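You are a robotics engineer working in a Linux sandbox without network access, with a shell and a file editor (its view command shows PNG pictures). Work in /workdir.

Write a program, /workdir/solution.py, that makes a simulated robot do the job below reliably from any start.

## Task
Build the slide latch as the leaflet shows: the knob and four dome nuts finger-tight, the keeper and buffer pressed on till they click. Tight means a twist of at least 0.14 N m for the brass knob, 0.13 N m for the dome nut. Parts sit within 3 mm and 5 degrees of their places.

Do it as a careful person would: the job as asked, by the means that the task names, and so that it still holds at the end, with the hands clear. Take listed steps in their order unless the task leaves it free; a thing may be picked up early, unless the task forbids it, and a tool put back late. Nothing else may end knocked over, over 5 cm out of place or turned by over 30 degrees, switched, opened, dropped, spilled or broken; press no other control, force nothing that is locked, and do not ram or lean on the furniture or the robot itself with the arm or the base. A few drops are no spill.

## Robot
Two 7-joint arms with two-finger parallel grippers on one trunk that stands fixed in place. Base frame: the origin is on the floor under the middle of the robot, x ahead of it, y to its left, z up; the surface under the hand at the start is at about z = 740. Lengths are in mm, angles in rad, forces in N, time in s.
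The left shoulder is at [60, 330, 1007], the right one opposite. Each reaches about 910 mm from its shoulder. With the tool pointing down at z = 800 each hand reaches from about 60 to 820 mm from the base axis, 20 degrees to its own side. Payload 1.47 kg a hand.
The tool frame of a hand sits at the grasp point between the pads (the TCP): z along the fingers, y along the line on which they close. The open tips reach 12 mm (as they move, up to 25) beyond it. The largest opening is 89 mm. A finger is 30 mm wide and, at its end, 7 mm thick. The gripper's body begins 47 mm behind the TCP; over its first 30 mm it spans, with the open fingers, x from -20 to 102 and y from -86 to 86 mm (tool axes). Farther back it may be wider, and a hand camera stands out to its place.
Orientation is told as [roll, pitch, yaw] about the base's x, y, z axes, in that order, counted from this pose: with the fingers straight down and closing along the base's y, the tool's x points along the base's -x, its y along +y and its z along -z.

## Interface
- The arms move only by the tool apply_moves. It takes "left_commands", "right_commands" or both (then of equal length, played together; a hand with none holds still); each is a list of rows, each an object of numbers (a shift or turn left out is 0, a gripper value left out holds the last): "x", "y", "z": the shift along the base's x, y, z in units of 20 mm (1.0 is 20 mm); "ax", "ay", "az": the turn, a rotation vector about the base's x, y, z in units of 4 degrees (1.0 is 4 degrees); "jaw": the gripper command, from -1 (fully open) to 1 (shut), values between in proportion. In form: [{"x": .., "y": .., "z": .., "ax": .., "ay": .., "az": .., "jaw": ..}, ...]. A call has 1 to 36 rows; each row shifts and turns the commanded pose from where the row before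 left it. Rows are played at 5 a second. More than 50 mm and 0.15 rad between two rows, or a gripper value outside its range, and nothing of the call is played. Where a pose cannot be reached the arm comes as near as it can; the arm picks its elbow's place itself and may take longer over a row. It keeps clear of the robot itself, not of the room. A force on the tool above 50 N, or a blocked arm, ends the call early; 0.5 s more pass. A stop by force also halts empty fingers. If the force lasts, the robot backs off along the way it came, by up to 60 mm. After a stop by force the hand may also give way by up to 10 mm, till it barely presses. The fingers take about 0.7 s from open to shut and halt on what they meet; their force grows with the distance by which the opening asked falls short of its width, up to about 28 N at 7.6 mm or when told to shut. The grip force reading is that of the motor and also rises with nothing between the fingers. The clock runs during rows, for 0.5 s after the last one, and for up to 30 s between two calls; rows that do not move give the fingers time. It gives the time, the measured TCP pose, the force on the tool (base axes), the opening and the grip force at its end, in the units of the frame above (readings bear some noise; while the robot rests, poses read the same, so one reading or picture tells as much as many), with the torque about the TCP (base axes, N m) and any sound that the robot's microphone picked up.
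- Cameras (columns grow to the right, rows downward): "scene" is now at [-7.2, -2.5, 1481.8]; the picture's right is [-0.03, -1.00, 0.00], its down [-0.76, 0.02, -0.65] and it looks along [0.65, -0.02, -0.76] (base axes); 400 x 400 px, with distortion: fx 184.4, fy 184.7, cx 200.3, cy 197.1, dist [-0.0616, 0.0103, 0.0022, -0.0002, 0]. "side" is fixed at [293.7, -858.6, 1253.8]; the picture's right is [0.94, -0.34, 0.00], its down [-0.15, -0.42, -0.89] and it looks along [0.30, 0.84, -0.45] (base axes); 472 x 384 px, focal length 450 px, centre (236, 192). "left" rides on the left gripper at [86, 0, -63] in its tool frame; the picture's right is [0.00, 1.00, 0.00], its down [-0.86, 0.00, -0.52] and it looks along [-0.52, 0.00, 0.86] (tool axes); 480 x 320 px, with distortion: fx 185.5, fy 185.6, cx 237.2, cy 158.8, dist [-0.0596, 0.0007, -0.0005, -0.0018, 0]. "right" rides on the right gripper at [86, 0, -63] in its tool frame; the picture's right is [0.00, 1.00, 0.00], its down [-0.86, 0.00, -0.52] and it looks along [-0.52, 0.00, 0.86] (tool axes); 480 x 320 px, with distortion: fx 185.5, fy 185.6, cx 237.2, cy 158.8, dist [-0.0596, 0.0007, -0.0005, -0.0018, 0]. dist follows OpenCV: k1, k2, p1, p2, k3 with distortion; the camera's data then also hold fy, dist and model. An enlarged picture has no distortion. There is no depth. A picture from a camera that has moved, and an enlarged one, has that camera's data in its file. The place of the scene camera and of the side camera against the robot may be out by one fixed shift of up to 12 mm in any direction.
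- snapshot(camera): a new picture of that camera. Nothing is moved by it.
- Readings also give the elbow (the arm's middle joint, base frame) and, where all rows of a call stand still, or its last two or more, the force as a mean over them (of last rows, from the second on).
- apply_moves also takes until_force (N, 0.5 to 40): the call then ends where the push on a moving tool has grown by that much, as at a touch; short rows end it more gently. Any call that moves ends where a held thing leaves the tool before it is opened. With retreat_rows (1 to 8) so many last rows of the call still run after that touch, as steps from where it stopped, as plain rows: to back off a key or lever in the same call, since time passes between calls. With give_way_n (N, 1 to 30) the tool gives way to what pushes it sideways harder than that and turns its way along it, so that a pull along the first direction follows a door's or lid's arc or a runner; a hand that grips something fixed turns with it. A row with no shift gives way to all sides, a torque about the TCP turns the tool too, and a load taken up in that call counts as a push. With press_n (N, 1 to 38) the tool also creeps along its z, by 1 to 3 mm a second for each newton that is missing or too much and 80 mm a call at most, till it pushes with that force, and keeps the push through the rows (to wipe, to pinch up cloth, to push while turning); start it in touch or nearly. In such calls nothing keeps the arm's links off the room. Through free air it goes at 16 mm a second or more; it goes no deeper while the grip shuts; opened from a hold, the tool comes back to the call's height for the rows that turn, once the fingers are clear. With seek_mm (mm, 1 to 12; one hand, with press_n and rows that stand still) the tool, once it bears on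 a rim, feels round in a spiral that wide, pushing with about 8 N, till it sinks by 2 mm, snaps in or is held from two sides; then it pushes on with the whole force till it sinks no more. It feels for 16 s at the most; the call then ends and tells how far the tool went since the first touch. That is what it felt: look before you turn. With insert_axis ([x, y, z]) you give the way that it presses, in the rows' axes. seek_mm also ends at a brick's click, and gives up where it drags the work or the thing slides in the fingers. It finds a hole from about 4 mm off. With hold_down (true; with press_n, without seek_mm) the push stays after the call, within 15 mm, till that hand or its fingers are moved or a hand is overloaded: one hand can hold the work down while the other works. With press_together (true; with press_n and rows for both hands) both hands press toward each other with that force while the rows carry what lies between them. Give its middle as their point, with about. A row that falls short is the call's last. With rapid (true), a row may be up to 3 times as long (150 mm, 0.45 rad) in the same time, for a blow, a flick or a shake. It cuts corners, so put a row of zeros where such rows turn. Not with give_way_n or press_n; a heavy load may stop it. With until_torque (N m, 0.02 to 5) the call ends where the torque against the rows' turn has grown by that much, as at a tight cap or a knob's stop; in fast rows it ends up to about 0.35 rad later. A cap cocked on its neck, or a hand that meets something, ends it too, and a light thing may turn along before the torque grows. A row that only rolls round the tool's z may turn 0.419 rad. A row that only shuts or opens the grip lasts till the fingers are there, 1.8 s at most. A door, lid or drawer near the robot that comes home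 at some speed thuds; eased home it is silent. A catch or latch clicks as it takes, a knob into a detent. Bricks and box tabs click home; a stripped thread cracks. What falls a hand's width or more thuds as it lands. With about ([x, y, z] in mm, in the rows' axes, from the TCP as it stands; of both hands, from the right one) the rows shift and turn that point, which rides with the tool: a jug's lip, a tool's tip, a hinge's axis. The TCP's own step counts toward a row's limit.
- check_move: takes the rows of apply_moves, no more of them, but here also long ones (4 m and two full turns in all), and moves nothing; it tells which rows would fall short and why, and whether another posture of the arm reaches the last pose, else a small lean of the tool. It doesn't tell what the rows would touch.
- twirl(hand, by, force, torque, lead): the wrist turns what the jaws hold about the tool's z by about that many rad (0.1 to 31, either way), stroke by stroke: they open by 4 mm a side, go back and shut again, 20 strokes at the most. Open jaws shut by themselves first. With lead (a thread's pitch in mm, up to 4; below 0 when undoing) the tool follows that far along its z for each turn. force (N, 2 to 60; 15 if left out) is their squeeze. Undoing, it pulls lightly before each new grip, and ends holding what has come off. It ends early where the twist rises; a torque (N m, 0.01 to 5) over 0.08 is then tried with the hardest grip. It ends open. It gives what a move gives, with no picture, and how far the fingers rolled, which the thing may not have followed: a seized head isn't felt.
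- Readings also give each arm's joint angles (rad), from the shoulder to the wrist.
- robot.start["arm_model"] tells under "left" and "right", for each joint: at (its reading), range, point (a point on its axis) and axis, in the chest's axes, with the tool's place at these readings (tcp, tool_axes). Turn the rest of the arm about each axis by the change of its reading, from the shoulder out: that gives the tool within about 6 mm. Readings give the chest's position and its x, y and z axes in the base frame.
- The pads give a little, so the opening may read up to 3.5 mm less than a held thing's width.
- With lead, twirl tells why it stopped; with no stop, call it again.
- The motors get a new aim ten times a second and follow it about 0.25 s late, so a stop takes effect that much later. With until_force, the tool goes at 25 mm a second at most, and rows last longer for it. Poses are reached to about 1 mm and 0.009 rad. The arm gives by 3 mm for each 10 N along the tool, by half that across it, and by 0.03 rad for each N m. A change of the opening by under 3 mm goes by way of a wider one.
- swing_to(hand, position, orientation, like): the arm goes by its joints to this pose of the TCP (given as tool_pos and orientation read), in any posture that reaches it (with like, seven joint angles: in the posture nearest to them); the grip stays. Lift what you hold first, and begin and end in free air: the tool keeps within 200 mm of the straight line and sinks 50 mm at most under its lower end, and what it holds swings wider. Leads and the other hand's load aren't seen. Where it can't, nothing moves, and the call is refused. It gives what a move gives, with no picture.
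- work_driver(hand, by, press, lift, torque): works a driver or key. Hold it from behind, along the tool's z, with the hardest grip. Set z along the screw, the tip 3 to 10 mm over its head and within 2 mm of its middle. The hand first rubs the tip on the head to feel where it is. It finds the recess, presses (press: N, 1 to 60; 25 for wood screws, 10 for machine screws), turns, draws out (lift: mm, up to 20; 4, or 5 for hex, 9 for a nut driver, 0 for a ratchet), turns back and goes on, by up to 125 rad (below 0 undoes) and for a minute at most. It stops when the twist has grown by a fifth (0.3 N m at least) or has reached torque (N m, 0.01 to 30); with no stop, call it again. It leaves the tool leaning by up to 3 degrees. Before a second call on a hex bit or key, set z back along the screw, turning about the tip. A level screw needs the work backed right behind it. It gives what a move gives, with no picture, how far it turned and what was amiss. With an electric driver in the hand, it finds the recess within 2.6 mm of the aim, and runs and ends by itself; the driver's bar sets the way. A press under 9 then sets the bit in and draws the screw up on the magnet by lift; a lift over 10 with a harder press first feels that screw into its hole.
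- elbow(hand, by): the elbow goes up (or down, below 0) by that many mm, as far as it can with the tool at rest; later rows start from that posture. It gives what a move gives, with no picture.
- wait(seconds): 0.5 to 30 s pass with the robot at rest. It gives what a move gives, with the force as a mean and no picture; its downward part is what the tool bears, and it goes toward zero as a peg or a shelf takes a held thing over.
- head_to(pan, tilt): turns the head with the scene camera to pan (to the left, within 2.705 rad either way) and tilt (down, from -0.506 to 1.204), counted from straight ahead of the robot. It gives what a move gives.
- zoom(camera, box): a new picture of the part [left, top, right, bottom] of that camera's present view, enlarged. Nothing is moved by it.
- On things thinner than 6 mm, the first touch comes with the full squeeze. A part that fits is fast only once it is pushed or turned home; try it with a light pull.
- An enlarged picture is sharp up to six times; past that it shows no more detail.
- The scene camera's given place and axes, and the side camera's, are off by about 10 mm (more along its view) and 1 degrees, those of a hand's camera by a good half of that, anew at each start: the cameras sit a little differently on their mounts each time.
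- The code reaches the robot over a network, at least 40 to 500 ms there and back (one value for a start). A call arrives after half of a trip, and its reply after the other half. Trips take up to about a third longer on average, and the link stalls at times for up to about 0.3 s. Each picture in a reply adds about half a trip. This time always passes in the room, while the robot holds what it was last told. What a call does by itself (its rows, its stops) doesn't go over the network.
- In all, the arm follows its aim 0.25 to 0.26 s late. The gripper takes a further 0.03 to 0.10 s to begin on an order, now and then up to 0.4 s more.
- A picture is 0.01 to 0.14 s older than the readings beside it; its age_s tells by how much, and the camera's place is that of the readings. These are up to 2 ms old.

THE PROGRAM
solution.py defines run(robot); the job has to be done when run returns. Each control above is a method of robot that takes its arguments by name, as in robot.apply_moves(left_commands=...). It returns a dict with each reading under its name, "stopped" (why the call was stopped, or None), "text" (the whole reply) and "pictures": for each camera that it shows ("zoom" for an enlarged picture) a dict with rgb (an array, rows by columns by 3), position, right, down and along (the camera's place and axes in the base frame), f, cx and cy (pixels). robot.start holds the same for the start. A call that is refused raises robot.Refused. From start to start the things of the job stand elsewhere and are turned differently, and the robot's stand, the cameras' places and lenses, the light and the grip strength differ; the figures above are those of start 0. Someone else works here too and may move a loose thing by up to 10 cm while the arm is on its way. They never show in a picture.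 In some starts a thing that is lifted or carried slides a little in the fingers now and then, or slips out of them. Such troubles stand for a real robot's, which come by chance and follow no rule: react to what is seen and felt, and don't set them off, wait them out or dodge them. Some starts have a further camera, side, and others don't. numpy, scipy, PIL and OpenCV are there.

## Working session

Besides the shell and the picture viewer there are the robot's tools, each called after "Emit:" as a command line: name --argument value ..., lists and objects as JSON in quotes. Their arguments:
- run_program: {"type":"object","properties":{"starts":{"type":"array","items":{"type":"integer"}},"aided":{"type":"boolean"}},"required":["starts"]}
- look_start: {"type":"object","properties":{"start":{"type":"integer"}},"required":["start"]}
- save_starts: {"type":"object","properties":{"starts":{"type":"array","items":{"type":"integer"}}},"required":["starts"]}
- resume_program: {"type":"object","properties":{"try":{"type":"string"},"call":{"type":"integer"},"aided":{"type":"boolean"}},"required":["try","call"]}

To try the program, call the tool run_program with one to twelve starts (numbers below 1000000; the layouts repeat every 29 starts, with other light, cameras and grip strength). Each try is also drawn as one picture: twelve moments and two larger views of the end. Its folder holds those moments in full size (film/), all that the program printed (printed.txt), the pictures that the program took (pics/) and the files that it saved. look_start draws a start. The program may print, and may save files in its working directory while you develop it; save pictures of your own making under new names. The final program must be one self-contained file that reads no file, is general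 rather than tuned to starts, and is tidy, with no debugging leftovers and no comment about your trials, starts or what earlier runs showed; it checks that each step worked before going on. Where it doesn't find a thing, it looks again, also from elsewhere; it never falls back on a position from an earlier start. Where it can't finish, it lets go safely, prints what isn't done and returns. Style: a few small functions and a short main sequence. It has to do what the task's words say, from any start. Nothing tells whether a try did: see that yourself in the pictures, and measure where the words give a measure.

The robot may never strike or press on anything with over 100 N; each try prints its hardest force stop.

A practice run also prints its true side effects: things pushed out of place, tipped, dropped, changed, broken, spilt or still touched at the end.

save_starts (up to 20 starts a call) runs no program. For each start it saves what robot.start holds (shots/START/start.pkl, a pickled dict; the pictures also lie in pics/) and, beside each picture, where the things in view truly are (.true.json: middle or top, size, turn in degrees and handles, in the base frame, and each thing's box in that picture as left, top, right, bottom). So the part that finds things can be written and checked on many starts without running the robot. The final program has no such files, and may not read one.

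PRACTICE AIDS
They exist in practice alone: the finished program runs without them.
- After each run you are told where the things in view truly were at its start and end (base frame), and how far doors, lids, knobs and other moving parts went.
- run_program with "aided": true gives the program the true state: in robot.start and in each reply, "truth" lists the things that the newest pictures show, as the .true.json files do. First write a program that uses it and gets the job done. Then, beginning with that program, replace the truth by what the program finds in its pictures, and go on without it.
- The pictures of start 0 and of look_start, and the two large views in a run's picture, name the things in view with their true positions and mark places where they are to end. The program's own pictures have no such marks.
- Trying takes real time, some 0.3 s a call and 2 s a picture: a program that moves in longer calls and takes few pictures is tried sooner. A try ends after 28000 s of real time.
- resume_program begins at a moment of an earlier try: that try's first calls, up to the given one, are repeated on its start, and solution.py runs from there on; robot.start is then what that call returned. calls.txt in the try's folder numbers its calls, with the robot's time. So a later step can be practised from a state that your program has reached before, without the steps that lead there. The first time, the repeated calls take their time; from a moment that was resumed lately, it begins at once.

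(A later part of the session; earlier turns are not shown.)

View /tmp/m.png

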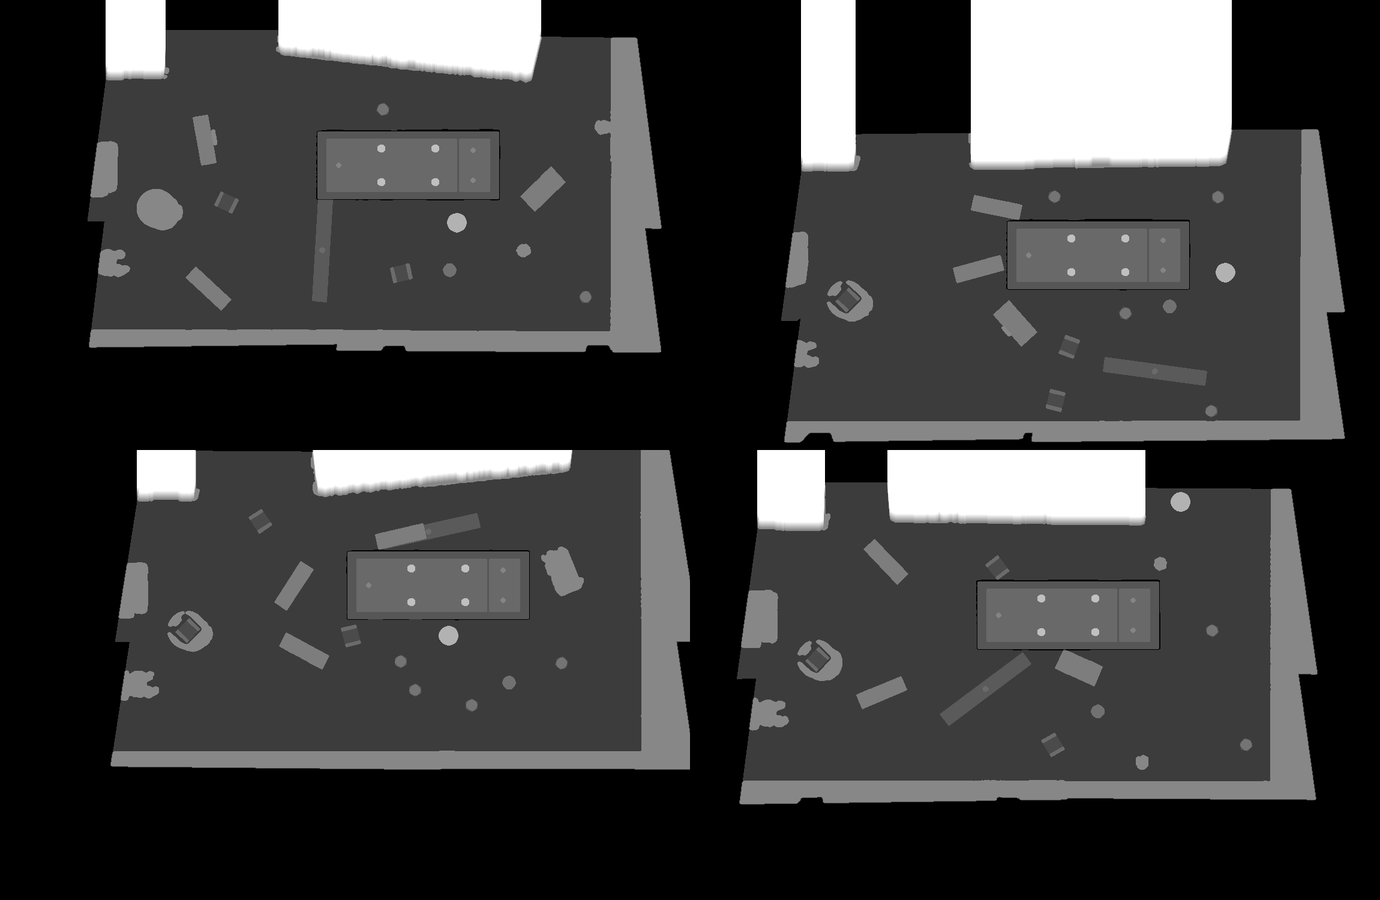

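```bash
cd /workdir; ls; ls dev dev/src; wc -l dev/src/*; cat dev/build.sh; cat dev/src/1_geometry.py dev/src/2_shapes.py
```

```text
dev
pics
runs
shots
solution.py
start0
dev:
build.sh
dbg0.py
debug.py
e1.py
e2.py
e3.py
e4.py
e5.py
e6.py
heard.py
lib0.py
load.py
mont.py
src
src_old
vis0.py
x0.py
x1.py

dev/src:
1_geometry.py
2_shapes.py
3_vision.py
4_arms.py
5_base.py
6_bench.py
   90 dev/src/1_geometry.py
  207 dev/src/2_shapes.py
  170 dev/src/3_vision.py
  168 dev/src/4_arms.py
   61 dev/src/5_base.py
  120 dev/src/6_bench.py
  816 total
#!/bin/bash
# usage: build.sh MAXDIGIT extra.py...
cd /workdir; n=$1; shift
(for f in dev/src/[1-$n]*.py; do cat $f; echo; echo; done; cat "$@" dev/debug.py) > solution.py
python3 -m py_compile solution.py && rm -rf __pycache__
"""Builds the slide latch: liners, bar, guides, dome nuts, knob, buffer and keeper.

Lengths are in mm and angles in rad. A pose is a 4 x 4 matrix in the robot's base frame.
A part's own frame lies in the middle of its underside, with z up.
"""
from dataclasses import dataclass
from functools import cached_property, lru_cache
from itertools import product

import cv2
import numpy as np
from numpy.linalg import inv, norm
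from scipy import ndimage
from scipy.optimize import least_squares
from scipy.spatial import ConvexHull
from scipy.spatial.transform import Rotation

PI = np.pi
TABLE_Z = 740.0
PLATE_Z = TABLE_Z + 35


class Trouble(Exception):
    """A step did not work."""


# ---------------------------------------------------------------- geometry

def frame(x=0.0, y=0.0, z=0.0, yaw=0.0, pitch=0.0, roll=0.0):
    pose = np.eye(4)
    pose[:3, :3] = Rotation.from_euler("xyz", [roll, pitch, yaw]).as_matrix()
    pose[:3, 3] = x, y, z
    return pose


def nudge(step):
    """The pose for a shift and a rotation vector, six numbers in all."""
    pose = np.eye(4)
    pose[:3, :3] = Rotation.from_rotvec(step[3:6]).as_matrix()
    pose[:3, 3] = step[:3]
    return pose


def carry(pose, points):
    return np.asarray(points, float) @ pose[:3, :3].T + pose[:3, 3]


def shifted(pose, shift):
    pose = pose.copy()
    pose[:3, 3] += shift
    return pose


def raised(pose, height):
    return shifted(pose, (0, 0, height))


def turned(pose, point, rotvec):
    """The pose after a turn about a point."""
    return nudge(np.r_[point, rotvec]) @ shifted(pose, -np.asarray(point))


def shift_between(start, end):
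    return end[:3, 3] - start[:3, 3]


def turn_between(start, end):
    return Rotation.from_matrix(end[:3, :3] @ start[:3, :3].T).as_rotvec()


def yaw_of(pose):
    return np.arctan2(pose[1, 0] - pose[0, 1], pose[0, 0] + pose[1, 1])


def tilt_of(pose):
    return np.arccos(np.clip(pose[2, 2], -1, 1))


def wrap(angle, period=2 * PI):
    return (angle + period / 2) % period - period / 2


def box(xs, ys, zs):
    return np.array(list(product(xs, ys, zs)), float)


def lattice(corners, step):
    """Points that fill the box around these corners."""
    return box(*(np.linspace(low, high, int((high - low) / step) + 2)
                 for low, high in zip(corners.min(0), corners.max(0))))
# ---------------------------------------------------------------- shapes

class Shape:
    """Points on a thing's sharp edges and round skin, and the convex solids that make up its body."""

    def __init__(self):
        self.points = np.zeros((0, 3))
        self.ways = np.zeros((0, 3))  # the tangent of an edge, the normal of the skin
        self.skin = np.zeros(0, bool)
        self.solids = []

    @cached_property
    def hulls(self):
        return [ConvexHull(corners).equations for corners in self.solids]

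    def add(self, points, ways, skin=False):
        self.points = np.vstack([self.points, points])
        self.ways = np.vstack([self.ways, np.broadcast_to(ways, points.shape)])
        self.skin = np.r_[self.skin, np.full(len(points), skin)]
        return self

    def edges(self, starts, ends, step):
        for start, end in zip(starts, ends):
            length = norm(end - start)
            way = (end - start) / length
            self.add(start + np.linspace(1, length - 1, max(2, int(length / step)))[:, None] * way, way)
        return self

    def outline(self, corners, step):
        corners = np.array(corners, float)
        return self.edges(corners, np.roll(corners, 1, 0), step)

    def prism(self, section, depth, step):
        near = np.array(section, float)
        return self.outline(near, step).outline(near + depth, step).edges(near, near + depth, step)

    def ring(self, x, y, z, radius):
        angle = np.linspace(0, 2 * PI, int(8 + 4 * radius), endpoint=False)
        cos, sin = np.cos(angle), np.sin(angle)
        return self.add(np.c_[x + radius * cos, y + radius * sin, z + 0 * angle], np.c_[-sin, cos, 0 * angle])

    def solid(self, corners):
        self.solids.append(np.array(corners, float))
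        return self

    def post(self, x, y, profile):
        angle = np.linspace(0, 2 * PI, 16, endpoint=False)
        return self.solid([(x + r * np.cos(a), y + r * np.sin(a), z) for r, z in profile for a in angle])

    def lathe(self, profile):
        """A convex solid of revolution; the profile lists (radius, z) from below."""
        profile = np.array(profile, float)
        angle = np.linspace(0, 2 * PI, 96, endpoint=False)
        cos, sin = np.cos(angle), np.sin(angle)
        for (radius, z), slope in zip(profile, np.gradient(profile, axis=0)):
            out, up = slope / norm(slope)
            self.add(np.c_[radius * cos, radius * sin, z + 0 * cos], np.c_[up * cos, up * sin, 0 * cos - out], True)
        return self.post(0, 0, np.vstack([profile[:-1:3], profile[-1]]))


def rectangle(left, right, half, z):
    return [(left, -half, z), (right, -half, z), (right, half, z), (left, half, z)]


def channel_shape(length, outer, inner, back, web, lips, step):
    """A U-section along x: its back, the inner face of its web and its lips lie at these heights."""
    side = [(outer, back), (outer, lips), (inner, lips), (inner, web)]
    section = [(-length / 2, y, z) for y, z in side] + [(-length / 2, -y, z) for y, z in side[::-1]]
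    shape, ends = Shape().prism(section, (length, 0, 0), step), (-length / 2, length / 2)
    for sign in (-1, 1):
        shape.solid(box(ends, (sign * inner, sign * outer), (back, lips)))
    return shape.solid(box(ends, (-outer, outer), (back, web)))


def liner_shape():
    return channel_shape(23.9, 15.45, 11.65, 0.1, 5, 15.9, 1.2)


def guide_shape():
    return channel_shape(23.7, 39.9, 16.2, 21.8, 13.3, 0.2, 2).ring(0, 28, 21.8, 5.8).ring(0, -28, 21.8, 5.8)


def keeper_shape():
    return channel_shape(33.8, 34.9, 13.5, 21.9, 14.4, 0.1, 2)


def bar_shape():
    shape = Shape().prism(rectangle(-10.9, 10.9, 84.9, 0.2), (0, 0, 9.7), 2.5).ring(0, 0, 16.3, 2.9)
    return shape.solid(box((-11, 11), (-85, 85), (0, 10))).post(0, 0, [(3.6, 10), (3.6, 15.5)])


def nut_shape():
    hexagon = np.array([(9.8 * np.cos(a), 9.8 * np.sin(a), 0.1) for a in np.arange(1, 12, 2) * PI / 6])
    shape = Shape().prism(hexagon, (0, 0, 8.2), 1.2).solid(np.vstack([hexagon, hexagon + (0, 0, 8.2)]))
    return shape.lathe([(7.9 * np.cos(a), 10.3 + 8.5 * np.sin(a)) for a in np.linspace(-0.2, 1.4, 17)])


def knob_shape():
    radii = [9.4, 11.6, 13.0, 13.9, 14.5, 14.8, 14.9, 14.95, 15, 15, 14.95, 14.85, 14.65, 14.4, 14, 13.5, 12.9, 12,
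             10.4, 7.3]
    shape = Shape().ring(0, 0, 0.1, 12.9).ring(0, 0, 8, 12.9).lathe([(13, z) for z in np.linspace(0.5, 7.5, 6)])
    return shape.lathe([(8, z) for z in np.linspace(8, 20, 7)]).lathe(np.c_[radii, np.arange(20.4, 40)])


def buffer_shape():
    shape = Shape().ring(0, 0, 0.1, 10).ring(0, 0, 15.9, 10).ring(0, 0, 17.9, 7.9)
    return shape.post(0, 0, [(10, 15.9), (7.9, 17.9)]).lathe([(10, z) for z in np.linspace(0.5, 15.9, 11)])


def base_shape():
    """The base with its origin on the plate, midway between the pockets, and x toward the keeper."""
    shape = Shape()
    for left, right, half, z in ((-149.8, 149.8, 54.8, -6.3), (-135, 80, 43, 0), (86, 135, 43, 0)):
        shape.outline(rectangle(left, right, half, z), 4).solid(box((left, right), (-half, half), (-35, z)))
    for sign in (-1, 1):
        for x in (-45, 45):
            shape.ring(x, 28 * sign, 30, 4).post(x, 28 * sign, [(5, 0), (5, 29)])
        shape.ring(-125, 32 * sign, 0.7, 3.9).ring(0, 34 * sign, 0.7, 3.9)
    for x, y in ((-116, 0), (108, -25), (108, 25)):
        shape.ring(x, y, 10, 2.1).post(x, y, [(3, 0), (3, 9)])
    return shape


def tip_depth(opening):
    """How far the finger tips reach beyond the TCP."""
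    return np.interp(opening, (22, 36, 45, 67, 89), (25.2, 24.6, 23.7, 19.7, 12))


def finger_solids(opening, margin=0.0):
    """The pads, their backs and the knuckles, in the tool frame."""
    tip, inner = tip_depth(opening), opening / 2
    pieces = ((15, 0, 7, 0, 39), (9, 5, 12.5, 7, 45), (15, -1, 20, 38, 75))
    return [box((-half - margin, half + margin), (sign * (inner + near - margin), sign * (inner + far + margin)),
                (tip - low + margin, tip - high))
            for half, near, far, low, high in pieces for sign in (-1, 1)]


@lru_cache(None)
def hand_points(opening):
    """Points throughout the fingers, the gripper's body with its camera, and the wrist, in the tool frame."""
    fingers = [lattice(solid, step) for solid, step in zip(finger_solids(opening), (5, 5, 8, 8, 12, 12))]
    body = [lattice(box((-20, 102), (-86, 86), (-47,)), 12), lattice(box((-50, 118), (-86, 86), (-80,)), 25),
            lattice(box((-65, 65), (-65, 65), (-120, -300)), 45)]
    return np.vstack(fingers + body)


@dataclass(frozen=True)
class Handle:
    """A way to take an upright part: across this direction and width, with the finger tips this high."""
    yaw: float
    width: float
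    tips: float
    slack: float = 0.0  # how far from the pads' middle the part may sit


@dataclass(frozen=True, eq=False)
class Kind:
    """A sort of part. It looks the same after a turn by period; only its first handle suits its seat."""
    name: str
    shape: Shape
    colour: str
    period: float
    handles: tuple
    entry: float  # the height over its seat at which it is still clear of it
    joint: str

    @property
    def turns(self):
        return np.arange(0, 2 * PI - 0.01, self.period or PI / 6)

    @cached_property
    def bounds(self):
        corners = np.vstack(self.shape.solids)
        return box(*np.c_[corners.min(0), corners.max(0)])


BASE = base_shape()
LINER = Kind("liner", liner_shape(), "grey", PI, (Handle(0, 24, 5), Handle(PI / 2, 31, 2)), 7, "loose")
BAR = Kind("slide bar", bar_shape(), "grey", PI,
           (Handle(0, 22, 1.5), *(Handle(yaw, 8, 10.8, 10) for yaw in np.arange(6) * PI / 6)), 15, "loose")
GUIDE = Kind("guide", guide_shape(), "grey", PI, (Handle(0, 24, 14, 3), Handle(PI / 2, 80, 4)), 34, "loose")
NUT = Kind("dome nut", nut_shape(), "grey", PI / 3, (Handle(0, 17, 1.3, 8),), 14, "thread")
KNOB = Kind("knob", knob_shape(), "brass", 0, (Handle(0, 30, 18, 4),), 11, "thread")
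BUFFER = Kind("buffer", buffer_shape(), "red", 0, (Handle(0, 20, 3, 6),), 14, "snap")
KEEPER = Kind("keeper", keeper_shape(), "brass", PI, (Handle(0, 34, 13.5, 3), Handle(PI / 2, 70, 4)), 14, "snap")
KINDS = LINER, BAR, GUIDE, NUT, KNOB, BUFFER, KEEPER

STEPS = [(LINER, frame(-45, 0, -3)), (LINER, frame(45, 0, -3)), (BAR, frame(0, 0, 2, PI / 2)),
         (GUIDE, frame(-45)), (GUIDE, frame(45)), *((NUT, frame(x, y, 22)) for y in (28, -28) for x in (-45, 45)),
         (KNOB, frame(0, 0, 12)), (BUFFER, frame(-116)), (KEEPER, frame(108))]


@dataclass(eq=False)
class Part:
    kind: Kind
    pose: np.ndarray

    @property
    def solids(self):
        return [carry(self.pose, solid) for solid in self.kind.shape.solids]

    @property
    def middle(self):
        return carry(self.pose, self.kind.bounds.mean(0))

    def surroundings(self, margin):
        return carry(self.pose, self.kind.bounds + np.sign(self.kind.bounds) * (margin, margin, 0))
```

```bash
cd /workdir; cat dev/src/3_vision.py dev/src/4_arms.py
```

```text
# ---------------------------------------------------------------- vision

MAP_SIZE = (900, 1400)


def on_map(points):
    """Column and row on the map of the table, which shows it as the robot faces it."""
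    return (700, 1050) - np.asarray(points)[..., 1::-1]


def paint(picture, pixels, value):
    cv2.fillConvexPoly(picture, cv2.convexHull(np.round(pixels).astype(np.int32)), value)


def morph(mask, operation, size):
    return cv2.morphologyEx(np.uint8(mask), operation, cv2.getStructuringElement(cv2.MORPH_ELLIPSE, (size, size))) > 0


def hidden(hulls, points, eye):
    """Which of the points lie behind one of the convex hulls, seen from the eye."""
    behind = np.zeros(len(points), bool)
    for planes in hulls:
        start = points @ planes[:, :3].T + planes[:, 3] + 0.25
        end = eye @ planes[:, :3].T + planes[:, 3] + 0.25
        crossing = start / np.where(start == end, 1, start - end)
        enter = np.where(start > 0, np.where(end <= 0, crossing, 2), 0).max(1)
        leave = np.where((start <= 0) & (end > 0), crossing, 1).min(1)
        behind |= enter < leave
    return behind


class View:
    """An enlarged picture, the camera's pose and the solids that may stand in the way."""

    def __init__(self, rgb, focal, centre, camera, screens=()):
        self.rgb, self.focal, self.centre, self.camera = rgb, focal, centre, camera
        self.size = np.array(rgb.shape[1::-1])
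        self.screens = list(screens)

    @cached_property
    def hulls(self):
        return [ConvexHull(corners).equations for corners in self.screens]

    def pixels(self, points, pose=np.eye(4)):
        seen = carry(inv(self.camera) @ pose, points)
        return seen[..., :2] / np.maximum(seen[..., 2:], 1) * self.focal + self.centre

    def scale(self, pose):
        """Pixels per mm at this pose."""
        return self.focal / (inv(self.camera) @ pose)[2, 3]

    def ground(self, pixel, z):
        """The point at height z that this pixel shows."""
        ray = self.camera[:3, :3] @ np.r_[(pixel - self.centre) / self.focal, 1]
        return self.camera[:3, 3] + ray * (z - self.camera[2, 3]) / ray[2]

    def colours(self, pixels):
        pixels = np.asarray(pixels, np.float32)
        return cv2.remap(self.rgb, pixels[..., 0], pixels[..., 1], cv2.INTER_CUBIC, borderMode=cv2.BORDER_REPLICATE)

    def inside(self, pixels, border=4):
        return ((pixels > border) & (pixels < self.size - border)).all(-1)

    def covered(self, solids):
        """A mask of the pixels that these solids cover."""
        mask = np.zeros(self.rgb.shape[:2], np.uint8)
        for corners in solids:
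            paint(mask, self.pixels(corners), 1)
        return mask > 0

    def from_above(self):
        """The same sight redrawn on the map of the table, a pixel to the mm, and a mask of what it shows."""
        eye = self.camera[:3, 3]
        camera = frame(*eye, -PI / 2, 0, PI)
        top = View(np.zeros(MAP_SIZE), eye[2] - TABLE_Z, on_map(eye), camera, self.screens)
        corners = box((500, 600), (0, 100), (TABLE_Z,))
        warp = cv2.getPerspectiveTransform(*(view.pixels(corners).astype(np.float32) for view in (self, top)))
        top.rgb = cv2.warpPerspective(self.rgb, warp, MAP_SIZE[::-1], borderMode=cv2.BORDER_REPLICATE)
        shown = cv2.warpPerspective(np.float32(~self.covered(self.screens)), warp, MAP_SIZE[::-1]) > 0.99
        return top, shown

    def contour(self, shape, pose):
        """The shape's points that show as edges, their pixels and the edges' normals."""
        eye = (inv(pose) @ self.camera)[:3, 3]
        sight = eye - shape.points
        sight /= norm(sight, axis=1, keepdims=True)
        facing = np.abs((sight * shape.ways).sum(1))
        shown = np.where(shape.skin, facing < 0.034, facing < 0.96) & self.inside(self.pixels(shape.points, pose))
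        tangents = np.where(shape.skin[:, None], np.cross(shape.ways, sight), shape.ways)[shown]
        points = shape.points[shown]
        shown = ~hidden(shape.hulls, points, eye) & ~hidden(self.hulls, carry(pose, points), self.camera[:3, 3])
        points, pixels = points[shown], self.pixels(points[shown], pose)
        along = self.pixels(points + 0.1 * tangents[shown], pose) - pixels
        return points, pixels, along[:, ::-1] * (-1, 1) / norm(along, axis=1, keepdims=True)

    def edge_offsets(self, pixels, normals, reach):
        """How far along each normal the likeliest edge lies, in pixels, and how strong it is."""
        steps = np.arange(-np.ceil(reach) - 1, np.ceil(reach) + 1.1, 0.5)
        lines = pixels[:, None] + normals[:, None] * steps[:, None]
        sideways = normals[:, None, ::-1] * (1, -1)
        profile = np.mean([self.colours(lines + sideways * shift) for shift in (-2, -1, 0, 1, 2)], 0)
        slope, steps = norm(profile[:, 2:] - profile[:, :-2], axis=2), steps[2:-2]
        before, here, after = slope[:, :-2], slope[:, 1:-1], slope[:, 2:]
        merit = np.sqrt(here) * (here > before) * (here >= after) * np.exp(-(steps / reach) ** 2)
        best = np.arange(len(pixels)), merit.argmax(1)
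        vertex = (before - after)[best] / np.minimum((before - 2 * here + after)[best], -1e-6) / 4
        return steps[best[1]] + np.clip(vertex, -0.5, 0.5), here[best] * (merit[best] > 0)

    def edge_field(self, shrink):
        """The local edge direction as cosine and sine of twice its angle, faded out where there is no edge."""
        small = cv2.resize(self.rgb, None, fx=shrink, fy=shrink, interpolation=cv2.INTER_AREA)
        across, down = (cv2.Sobel(small, -1, *order) / 8 for order in ((1, 0), (0, 1)))
        tensor = np.dstack([(across ** 2 - down ** 2).sum(2), 2 * (across * down).sum(2)])
        field = tensor / ((across ** 2 + down ** 2).sum(2, keepdims=True) + 25)
        return cv2.GaussianBlur(field, (0, 0), 0.7)


def search(shape, view, guesses, radius):
    """The guess whose edges, shifted by up to radius mm, match the picture best: (score, shifted pose)."""
    shrink = min(1.0, 1.3 / view.scale(guesses[0]))
    span = int(radius * view.scale(guesses[0]) * shrink) + 1
    field = np.pad(view.edge_field(shrink), ((span + 1, span + 1), (span + 1, span + 1), (0, 0)))
    best = -1.0, guesses[0]
    for guess in guesses:
        _, pixels, normals = view.contour(shape, guess)
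        if len(pixels) < 12:
            continue
        doubled = np.c_[normals[:, 0] ** 2 - normals[:, 1] ** 2, 2 * normals.prod(1)].astype(np.float32)
        scores = sum(field[v + 1:v + 2 * span + 2, u + 1:u + 2 * span + 2] @ way
                     for (u, v), way in zip(((pixels + 0.5) * shrink).astype(int), doubled)) / (len(pixels) + 10)
        if scores.max() > best[0]:
            shift = (np.array(np.unravel_index(scores.argmax(), scores.shape))[::-1] - span) / shrink
            middle = carry(guess, shape.points.mean(0))
            best = scores.max(), shifted(guess, view.ground(view.pixels(middle) + shift, middle[2]) - middle)
    return best


def fit(shape, views, placed, spread, reaches, x=0.0):
    """Finds the unknowns x for which the shape at placed(x, view) lies on the edges in the views.

    spread is each unknown's likely size; reaches tells round by round how far to look for an edge, in mm.
    Gives x and the share of the contour that was matched.
    """
    spread = np.array(spread, float)
    x, matched = x + 0 * spread, [[False]]
    for reach in reaches:
        rows, gaps, matched = [np.diag(1 / spread)], [-x / spread], [[False] * 5]
        for view in views:
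            pose = placed(x, view)
            points, pixels, normals = view.contour(shape, pose)
            if not len(points):
                continue
            scale = view.scale(pose)
            offsets, strength = view.edge_offsets(pixels, normals, max(2.0, reach * scale))
            slopes = [((view.pixels(points, placed(x + step, view)) - pixels) * normals).sum(1) / 1e-4
                      for step in np.eye(len(x)) * 1e-4]
            weight = np.sqrt(np.minimum(strength / 8, 1) * (strength > 1.5)) / (1 + (2 * offsets / scale / reach) ** 2)
            rows.append(np.transpose(slopes) * weight[:, None] / scale / reach)
            gaps.append(offsets * weight / scale / reach)
            matched.append((strength > 2) & (np.abs(offsets) < max(1.0, 0.4 * scale)))
        x = x + np.linalg.lstsq(np.vstack(rows), np.concatenate(gaps), rcond=None)[0]
    return x, np.concatenate(matched).mean()


def refine(shape, views, pose, spread, reaches=(2, 1.5, 1, 1, 0.7, 0.5, 0.5)):
    """The pose that fits the views best, near the given one, and the share of the contour that was matched."""
    x, share = fit(shape, views, lambda x, view: pose @ nudge(x), spread, reaches)
    return pose @ nudge(x), share


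# ---------------------------------------------------------------- arms

DOWN = np.diag([-1.0, 1.0, -1.0, 1.0])
CAMERA_ON_TOOL = frame(86, 0, -63, pitch=-0.5438) @ frame(yaw=PI / 2)
REACH = 636  # from shoulder to wrist, with the elbow still a little bent
FULL_OPENING = 89
PLUMB = [0, 0, -1]


class Link:
    """The robot, its newest readings and all that it has heard."""

    def __init__(self, robot):
        self.robot = robot
        self.state = robot.start
        self.sounds = []

    def call(self, control, **arguments):
        try:
            reply = getattr(self.robot, control)(**arguments)
        except self.robot.Refused as refusal:
            raise Trouble(f"{control} was refused: {refusal}") from None
        if "left_tool_pos" in reply:
            self.state = reply
        self.sounds += str(reply.get("heard", "")).replace(",", " ").split()
        return reply


class Arm:
    def __init__(self, link, side):
        self.link, self.side = link, side
        self.sign = 1 if side == "left" else -1
        self.shoulder = np.array([60, 330 * self.sign, 1007.0])
        self.rest = frame(340, 480 * self.sign, 985, PI) @ DOWN
        self.mount = CAMERA_ON_TOOL

    def read(self, name):
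        return np.array(self.link.state[f"{self.side}_{name}"], float)

    @property
    def pose(self):
        return frame(*self.read("tool_pos"), *self.read("orientation")[::-1]) @ DOWN

    @property
    def opening(self):
        return float(self.read("width"))

    def heading(self, point):
        return np.arctan2(point[1] - self.shoulder[1], point[0] - self.shoulder[0])

    def spin(self, pose):
        """The wrist's turn at a pose: 0 with the camera on the far side, and at its stops near +-PI."""
        return wrap(yaw_of(pose @ DOWN) - self.heading(pose[:3, 3]) - PI)

    def stretch(self, pose):
        """The distance from shoulder to wrist that a pose needs."""
        way = carry(pose, (0, 0, -246.8)) - self.shoulder
        along = way @ pose[:3, 2]
        return np.hypot(along, norm(way - along * pose[:3, 2]) - 76)

    def reaches(self, pose):
        return 190 < self.stretch(pose) < REACH and abs(self.spin(pose)) < 2.45 and pose[1, 3] * self.sign > -260

    def drawn_in(self, pose):
        """The pose, shifted toward the shoulder if it is out of reach."""
        heading = self.heading(pose[:3, 3])
        return shifted(pose, min(0, REACH + 4 - self.stretch(pose)) * np.array([np.cos(heading), np.sin(heading), 0]))

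    def path(self, target, step, start=None):
        """Poses from here to the target, turning the way that the wrist's stops allow."""
        start = self.pose if start is None else start
        wound = self.sign * self.read("joint angles")[6]
        turn = self.spin(target) - wound - wrap(self.spin(start) - wound)
        turn += self.heading(target[:3, 3]) - self.heading(start[:3, 3])
        leans = [turn_between(frame(yaw=yaw_of(pose @ DOWN)), pose @ DOWN) for pose in (start, target)]
        leans = [lean @ frame(yaw=yaw_of(pose @ DOWN))[:3, :3] for lean, pose in zip(leans, (start, target))]
        shift = shift_between(start, target)
        count = int(max(norm(shift) / step, (abs(turn) + norm(leans[1] - leans[0])) / 0.14)) + 1
        return [frame(*start[:3, 3] + shift * share, yaw_of(start @ DOWN) + turn * share)
                @ nudge(np.r_[0, 0, 0, leans[0] + (leans[1] - leans[0]) * share]) @ DOWN
                for share in np.linspace(0, 1, count + 1)[1:]]

    def play(self, poses, opening=None, **options):
        """Leads the tool through the poses; gives the reason if it was stopped."""
        rows = []
        for before, after in zip([self.pose] + poses, poses):
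            step = np.r_[shift_between(before, after) / 20, np.degrees(turn_between(before, after)) / 4]
            rows.append(dict(zip(("x", "y", "z", "ax", "ay", "az"), step.tolist())))
        if opening is not None:
            rows[0]["jaw"] = float(np.clip(1 - 2 * opening / FULL_OPENING, -1, 1))
        for first in range(0, len(rows), 36):
            reply = self.link.call("apply_moves", **{f"{self.side}_commands": rows[first:first + 36]}, **options)
            if reply["stopped"]:
                return reply["stopped"]
        return None

    def follow(self, poses, opening=None):
        """Goes through the poses in free air, and makes sure that it arrives."""
        stopped = self.play(poses, opening)
        if not stopped and norm(shift_between(self.pose, poses[-1])) > 4:
            stopped = self.play(self.path(poses[-1], 20))
        if stopped or norm(shift_between(self.pose, poses[-1])) > 8 or norm(turn_between(self.pose, poses[-1])) > 0.08:
            raise Trouble(f"the {self.side} hand did not get where it should ({stopped or 'out of reach'})")

    def move(self, target, step=45, opening=None):
        self.follow([self.drawn_in(pose) for pose in self.path(target, step)], opening)

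    def settle(self, target, tolerance):
        """Works off what is left of the way to the target."""
        for gain in (1, 1, 0.7, 0.7, 0.6, 0.6, 0.6, 0.6):
            shift, turn = shift_between(self.pose, target), turn_between(self.pose, target)
            if norm(shift) < tolerance and norm(turn) < 0.008:
                break
            self.follow([turned(shifted(self.pose, gain * shift), self.pose[:3, 3], gain * turn)])

    def feel(self, target, force, step=1.2):
        """Goes toward the target till something resists with this force; tells whether anything did."""
        stopped = self.play(self.path(target, step), until_force=force)
        if stopped and "left the tool" in stopped:
            raise Trouble("the part left the fingers")
        return bool(stopped)

    def relax(self):
        """Gives way till the tool bears next to no force."""
        for _ in range(4):
            force = self.read("contact_force")
            if norm(force) > 3.5:
                self.play([shifted(self.pose, force * (0.12, 0.12, 0.25))])

    def set_jaws(self, opening):
        self.play([self.pose], opening)

    def untangle(self):
        """Swings to rest in the posture with the elbow up, unless the arm is near that posture."""
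        joints = self.read("joint angles")
        if max(abs(joints[2]), abs(joints[4])) > 1.0:
            like = [-self.sign * self.heading(self.rest[:3, 3]), -0.3, 0, 2.4, 0, 1.0, 0]
            self.link.call("swing_to", hand=self.side, position=self.rest[:3, 3].tolist(), orientation=[0, 0, PI],
                           like=like)

    def look(self, points, screens=()):
        """An enlarged picture of these points from the hand's camera."""
        self.link.call("wait", seconds=0.5)
        camera, lens = self.pose @ self.mount, self.link.robot.start["pictures"][self.side]
        seen = carry(inv(camera), points)
        flat = seen[:, :2] / np.maximum(seen[:, 2:], 1)
        square = np.minimum((flat ** 2).sum(1, keepdims=True), 3)
        pixels = flat * (1 + lens["dist"][0] * square + lens["dist"][1] * square ** 2) * lens["f"]
        size = np.array(lens["rgb"].shape[1::-1])
        low, high = (np.clip(corner + (lens["cx"], lens["cy"]), 0, size) for corner in (pixels.min(0), pixels.max(0)))
        half = size / 2 * np.clip(((high - low) / size).max(), 1 / 6, 0.9)
        middle = np.clip((low + high) / 2, half, size - half)
        reply = self.link.call("zoom", camera=self.side, box=np.r_[middle - half, middle + half].tolist())
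        fingers = [carry(self.pose, solid) for solid in finger_solids(self.opening, 0.7)]
        picture = reply["pictures"]["zoom"]
        rgb = cv2.GaussianBlur(picture["rgb"].astype(np.float32), (0, 0), 0.8)
        return View(rgb, picture["f"], np.array([picture["cx"], picture["cy"]]) - 0.5, camera, fingers + list(screens))

    def viewpoint(self, point, distance, spin=0.0, tilt=0.0):
        """A tool pose from which the camera sees the point clear of the fingers, leaning as the reach demands."""
        heading = self.heading(point)
        pose = frame(yaw=heading + PI + spin, pitch=tilt) @ DOWN
        pose[:3, 3] = point - carry(pose @ self.mount, (0, -0.2 * distance, distance))
        for lean in np.arange(0, 0.9, 0.05):
            leant = turned(pose, point, lean * np.array([np.sin(heading), -np.cos(heading), 0]))
            if self.stretch(leant) < REACH - 10:
                return leant
        raise Trouble(f"the {self.side} hand cannot get a look at {np.round(point)}")
```

```bash
cd /workdir; cat dev/src/5_base.py dev/src/6_bench.py; cat dev/debug.py dev/dbg0.py; cat /tmp/t4.py
```

```text
# ---------------------------------------------------------------- the base and the cameras

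def find_base(arm):
    """Looks over the table till it sees the base; gives its rough pose."""
    for y in (-100, -300, 100):
        arm.move(frame(400, y, 1080, 0, -0.3) @ DOWN)
        view = arm.look(box((440, 830), (y - 230, y + 320), (PLATE_Z,)))
        guesses = [frame(630, y + 45, PLATE_Z, yaw - PI / 2) for yaw in np.arange(-0.15, 0.16, 0.03)]
        _, rough = search(BASE, view.from_above()[0], guesses, 220)
        base, share = max((sight_base(view, rough @ frame(yaw=yaw)) for yaw in (0, PI)), key=lambda found: found[1])
        if share > 0.7:
            return frame(*view.ground(view.pixels(base[:3, 3]), PLATE_Z), yaw_of(base))
    raise Trouble("the base was not found")


def sight_base(view, base):
    """Where the base seems to be in a view whose camera pose is only roughly known, and how well it matches."""
    best = base, 0.0
    for z in (0, 5, -5, 10, -10, 15, -15):
        _, rough = search(BASE, view, [base @ frame(z=z, yaw=yaw) for yaw in (-0.02, -0.01, 0, 0.01, 0.02)], 25)
        found = refine(BASE, [view], rough, (3, 3, 5, 0.01, 0.01, 0.02), (3, 3, 2, 2, 1.5, 1.5, 1, 1, 0.7, 0.5, 0.5))
        best = max(best, found, key=lambda found: found[1])
        if best[1] > 0.85:
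            break
    return best


def calibrate(arm, base, doubt):
    """Sets the pose of the hand's camera from views of the base; gives the base's pose, in doubt by so many mm."""
    spread = np.r_[6, 6, 6, 0.015, 0.015, 0.015, doubt * np.array([1, 1, 0.05, 0.002])]
    x, marks = 0 * spread, []

    def placed(x, view):
        return view.camera @ inv(view.camera @ nudge(x[:6])) @ base @ frame(*x[6:])

    def gaps(x):
        return np.concatenate([x / spread] + [(view.pixels(points[::20], placed(x, view)) - pixels[::20]).ravel()
                                              for view, (points, pixels, _) in marks])

    for along, spin, tilt, distance in calibration_looks(arm, base):
        arm.move(arm.viewpoint(carry(base, (along, 0, 10)), distance, spin, tilt))
        view = arm.look(carry(base, box((along - 70, along + 70), (-40, 40), (0,))))
        seen, share = sight_base(view, placed(x, view))
        if share > 0.7:
            marks.append((view, view.contour(BASE, seen)))
            x = least_squares(gaps, x, x_scale=spread, loss="soft_l1").x
        print(arm.side, round(share, 2), x * np.r_[1, 1, 1, 1e3, 1e3, 1e3, 1, 1, 1, 1e3])  # DEBUG
    x, share = fit(BASE, [view for view, _ in marks], placed, spread, (1, 0.7, 0.5, 0.5, 0.5), x)
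    print(arm.side, round(share, 2), x * np.r_[1, 1, 1, 1e3, 1e3, 1e3, 1, 1, 1, 1e3], 'final')  # DEBUG
    if len(marks) < 3 or share < 0.7:
        raise Trouble(f"the {arm.side} camera could not be set against the base")
    arm.mount = arm.mount @ nudge(x[:6])
    return base @ frame(*x[6:])


def calibration_looks(arm, base):
    """Where along the base to look, with which spin and tilt of the hand, and from how far."""
    near = 90 * np.sign(arm.sign * base[1, 0])
    far = -near if arm.sign * base[1, 3] > -50 else 0
    return ((near / 3, 0, 0.5, 230), (near / 3, -1.7 * arm.sign, 0.1, 190), (far, 0, 0, 180), (near, 0, 0, 180),
            (near / 3, 1.7 * arm.sign, 0.1, 190))
# ---------------------------------------------------------------- what lies on the table

def classify(top, shown):
    """Sorts the map's pixels: masks of what is not bare table, by colour, and of the leaflets."""
    log = np.log(np.maximum(top.rgb, 0) + 10)
    light, green, warm = log.mean(2), log @ np.float32([-0.5, 1, -0.5]), log @ np.float32([0.5, 0, -0.5])
    plain = shown & (np.abs(warm) < 0.25) & (light > 4)
    if plain.sum() < 500:
        raise Trouble("no table in view")
    plain &= green >= np.percentile(green[plain], 60)
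    light, green, warm = (tone - np.median(tone[plain]) for tone in (light, green, warm))
    edgy = np.hypot(cv2.Sobel(light, -1, 1, 0), cv2.Sobel(light, -1, 0, 1)) > 0.45
    odd = shown & ((np.hypot(green, warm / 1.5) > 0.052) | (light < -0.7) | morph(edgy, cv2.MORPH_CLOSE, 5))
    odd = morph(morph(odd, cv2.MORPH_CLOSE, 3), cv2.MORPH_OPEN, 5)
    red, brass = odd & (warm > 0.2) & (green < -0.25), odd & (warm > 0.2) & (green > -0.1)
    card = morph(morph(odd & (light > -0.25), cv2.MORPH_CLOSE, 3), cv2.MORPH_OPEN, 9)
    return odd, {"red": red, "brass": brass, "grey": odd & ~morph(red | brass, cv2.MORPH_DILATE, 5)}, card


def guesses_for(kind, top, blob):
    """Poses in which a part of this kind might make up the blob, in a list for each way that it can lie."""
    middle, sides, angle = cv2.minAreaRect(cv2.findNonZero(np.uint8(blob)))
    size = np.ptp(kind.bounds, axis=0)
    if not 0.55 * size.max() < max(sides) < 2.2 * size.max() + 15:
        return []
    if size[1] > 60:
        yaws = -np.radians(angle + 90 * (sides[1] > sides[0])) + np.arange(-7, 8) * 2.2 / size[1]
    else:
        yaws = np.arange(0, kind.period + 0.01, 0.13)
    x, y, _ = top.ground(np.array(middle), TABLE_Z + size[2] / 2)
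    return [[frame(x, y, TABLE_Z, yaw) for yaw in yaws]]


def recognise(view, top, shown, blob, colour):
    """The part that explains the blob best, if any does."""
    best, found = 0.36, None
    for kind in KINDS:
        for guesses in guesses_for(kind, top, blob) if kind.colour == colour else ():
            part = Part(kind, search(kind.shape, view, guesses, 0.25 * np.sqrt(blob.sum()) + 8)[1])
            share = locate(part, view)
            shadow = top.covered(part.solids)
            if (shadow & shown).sum() > 0.7 * shadow.sum():
                score = share * (shadow & blob).sum() / (shadow & shown | blob).sum()
                debug("    ?", kind.name, part.pose[:2, 3], round(share, 2), round(score, 2))
                if score > best:
                    best, found = score, part
    return found


def locate(part, view):
    """Fits the pose of a part that lies on something level to the view; gives the share of its edges found."""
    start, spread = part.pose, (3, 3, 0.05 if part.kind.period else 1e-6)

    def placed(x, _):
        return turned(shifted(start, (x[0], x[1], 0)), start[:3, 3] + (x[0], x[1], 0), (0, 0, x[2]))

    x, share = fit(part.kind.shape, [view], placed, spread, (2, 1.5, 1, 1, 0.7, 0.5, 0.5))
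    part.pose = placed(x, view)
    return share


class Bench:
    """What is known of the table: the base, the parts built in, the loose ones and all else that stands there."""

    def __init__(self, base):
        self.base = base
        self.built, self.loose = [], []
        self.seen, self.clutter, self.card = np.zeros((3,) + MAP_SIZE, bool)

    def solids(self):
        return [carry(self.base, solid) for solid in BASE.solids] + sum((part.solids for part in self.built), [])

    def scan(self, view):
        """Takes in all that the view shows."""
        top, shown = view.from_above()
        shown = morph(shown, cv2.MORPH_ERODE, 5)
        odd, colours, card = classify(top, shown)
        self.loose = [part for part in self.loose if shown[top.covered(part.solids)].mean() < 0.85]
        for colour, mask in colours.items():
            blobs = self.blobs(mask & odd)
            while blobs:
                blob = blobs.pop()
                part = recognise(view, top, shown, blob, colour)
                if part:
                    self.loose = [old for old in self.loose if norm(old.middle - part.middle) > 14] + [part]
                    odd &= ~morph(top.covered(part.solids), cv2.MORPH_DILATE, 9)
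                    blobs += self.blobs(blob & odd)
        for part in self.loose:
            odd &= ~morph(top.covered(part.solids), cv2.MORPH_DILATE, 9)
        card[int(on_map(self.base[:3, 3])[1]) - 60:] = False
        self.card[shown] = sum(self.blobs(card & odd, 2500, np.inf), np.zeros(MAP_SIZE, bool))[shown]
        self.clutter[shown] = morph(odd, cv2.MORPH_OPEN, 5)[shown]
        self.seen |= shown

    @staticmethod
    def blobs(mask, least=130, most=9000):
        count, labels, stats, _ = cv2.connectedComponentsWithStats(np.uint8(mask))
        return [ndimage.binary_fill_holes(labels == label) for label in range(1, count)
                if least < stats[label, cv2.CC_STAT_AREA] < most]

    def heights(self, without=None, margin=1):
        """The map of how high things stand, each grown sideways by the margin."""
        heights = np.float32(TABLE_Z + 25 * self.clutter)
        behind = np.cumsum(np.maximum.accumulate(self.card[::-1]), 0)[::-1]
        heights = np.maximum(heights, np.float32(TABLE_Z + (behind > 0) * np.minimum(20 + 2.9 * behind, 275)))
        solids = self.solids() + sum((part.solids for part in self.loose if part is not without), [])
        for corners in sorted(solids, key=lambda corners: corners[:, 2].max()):
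            paint(heights, on_map(corners), corners[:, 2].max())
        return cv2.dilate(heights, cv2.getStructuringElement(cv2.MORPH_ELLIPSE, (2 * margin + 1,) * 2))


def map_values(picture, points):
    columns, rows = np.clip(np.round(on_map(points)), 0, np.subtract(MAP_SIZE[::-1], 1)).astype(int).T
    return picture[rows, columns]


def clearance(heights, pose, points):
    """How far the points, carried by the pose, stay above all that stands on the table."""
    points = carry(pose, points)
    return (points[:, 2] - map_values(heights, points)).min()
# ================================================================ development harness
import pickle as _pickle, time as _time, traceback as _tb, copy as _copy
np.set_printoptions(precision=2, suppress=True, linewidth=200)


class Recorder:
    def __init__(self, robot):
        self._r = robot; self.start = robot.start; self.Refused = robot.Refused; self.log = []
        if 'left' not in (self.start.get('pictures') or {}):
            lens = dict(f=185.5, cx=237.2, cy=158.8, dist=[-0.06, 0.0007], rgb=np.zeros((320, 480, 3), np.uint8))
            self.start = dict(self.start, pictures=dict(left=lens, right=lens))

    def __getattr__(self, name):
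        def call(**kw):
            try:
                reply = getattr(self._r, name)(**kw)
            except self._r.Refused as e:
                self.log.append((name, kw, str(e)))
                raise
            self.log.append((name, kw, dict(reply, pictures={k: dict(p, rgb=None) for k, p in (reply.get('pictures') or {}).items()})))
            return reply
        return call


_run = run


def run(robot):
    global REC
    REC = rec = Recorder(robot)
    t0 = _time.time()
    try:
        _run(rec)
    except Exception:
        _tb.print_exc(file=__import__('sys').stdout)
    finally:
        if type(robot).__name__ != 'Replay':
            _pickle.dump((robot.start, rec.log), open('log.pkl', 'wb'))
        print('calls', len(rec.log), 'pictures', sum(n == 'zoom' for n, _, _ in rec.log), 'real s', round(_time.time() - t0))
VERBOSE = False
def debug(*a):
    if VERBOSE or not str(a[0]).startswith('    '):
        print(f'[{len(REC.log)}]' if 'REC' in globals() else '', *a)
import sys,time; sys.path.insert(0,'/workdir/dev')
from load import *
exec(source(6)); exec(open('/workdir/dev/dbg0.py').read()); VERBOSE=len(sys.argv)>1
ims=[]
for run in ('006_start0','006_start3','006_start7','006_start9'):
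    V,truth,b=views(run,View)
    base=frame(b[0],b[1],PLATE_Z,-PI/2); B=Bench(base)
    for side in ('right','left'):
        vs=V['cal',side]; sp=np.r_[6,6,6,.015,.015,.015]
        placed=lambda x,view: view.camera@inv(view.camera@nudge(x))@base
        marks=[(v,v.contour(BASE,sight_base(v,base)[0])) for v in vs]
        x=least_squares(lambda x:np.concatenate([x/sp]+[(v.pixels(p[::20],placed(x,v))-q[::20]).ravel() for v,(p,q,_) in marks]),0*sp,x_scale=sp,loss='soft_l1').x
        x,sh=fit(BASE,vs,placed,sp,(1,.7,.5,.5),x)
        for v in V['survey',side]:
            v.camera=v.camera@nudge(x); v.screens+=B.solids(); t=time.time(); B.scan(v); dt=time.time()-t
    T={tuple(t['centre']):t for t in truth}
    print(run,round(dt,1),[(p.kind.name,min(np.round(norm(np.array(c[:2])-p.pose[:2,3]),1).item() for c in T)) for p in B.loose])
    ims.append((B.heights()-TABLE_Z)[100:850,100:1250]*3+60*B.seen[100:850,100:1250])
sheet(ims,2,scale=0.6)
```

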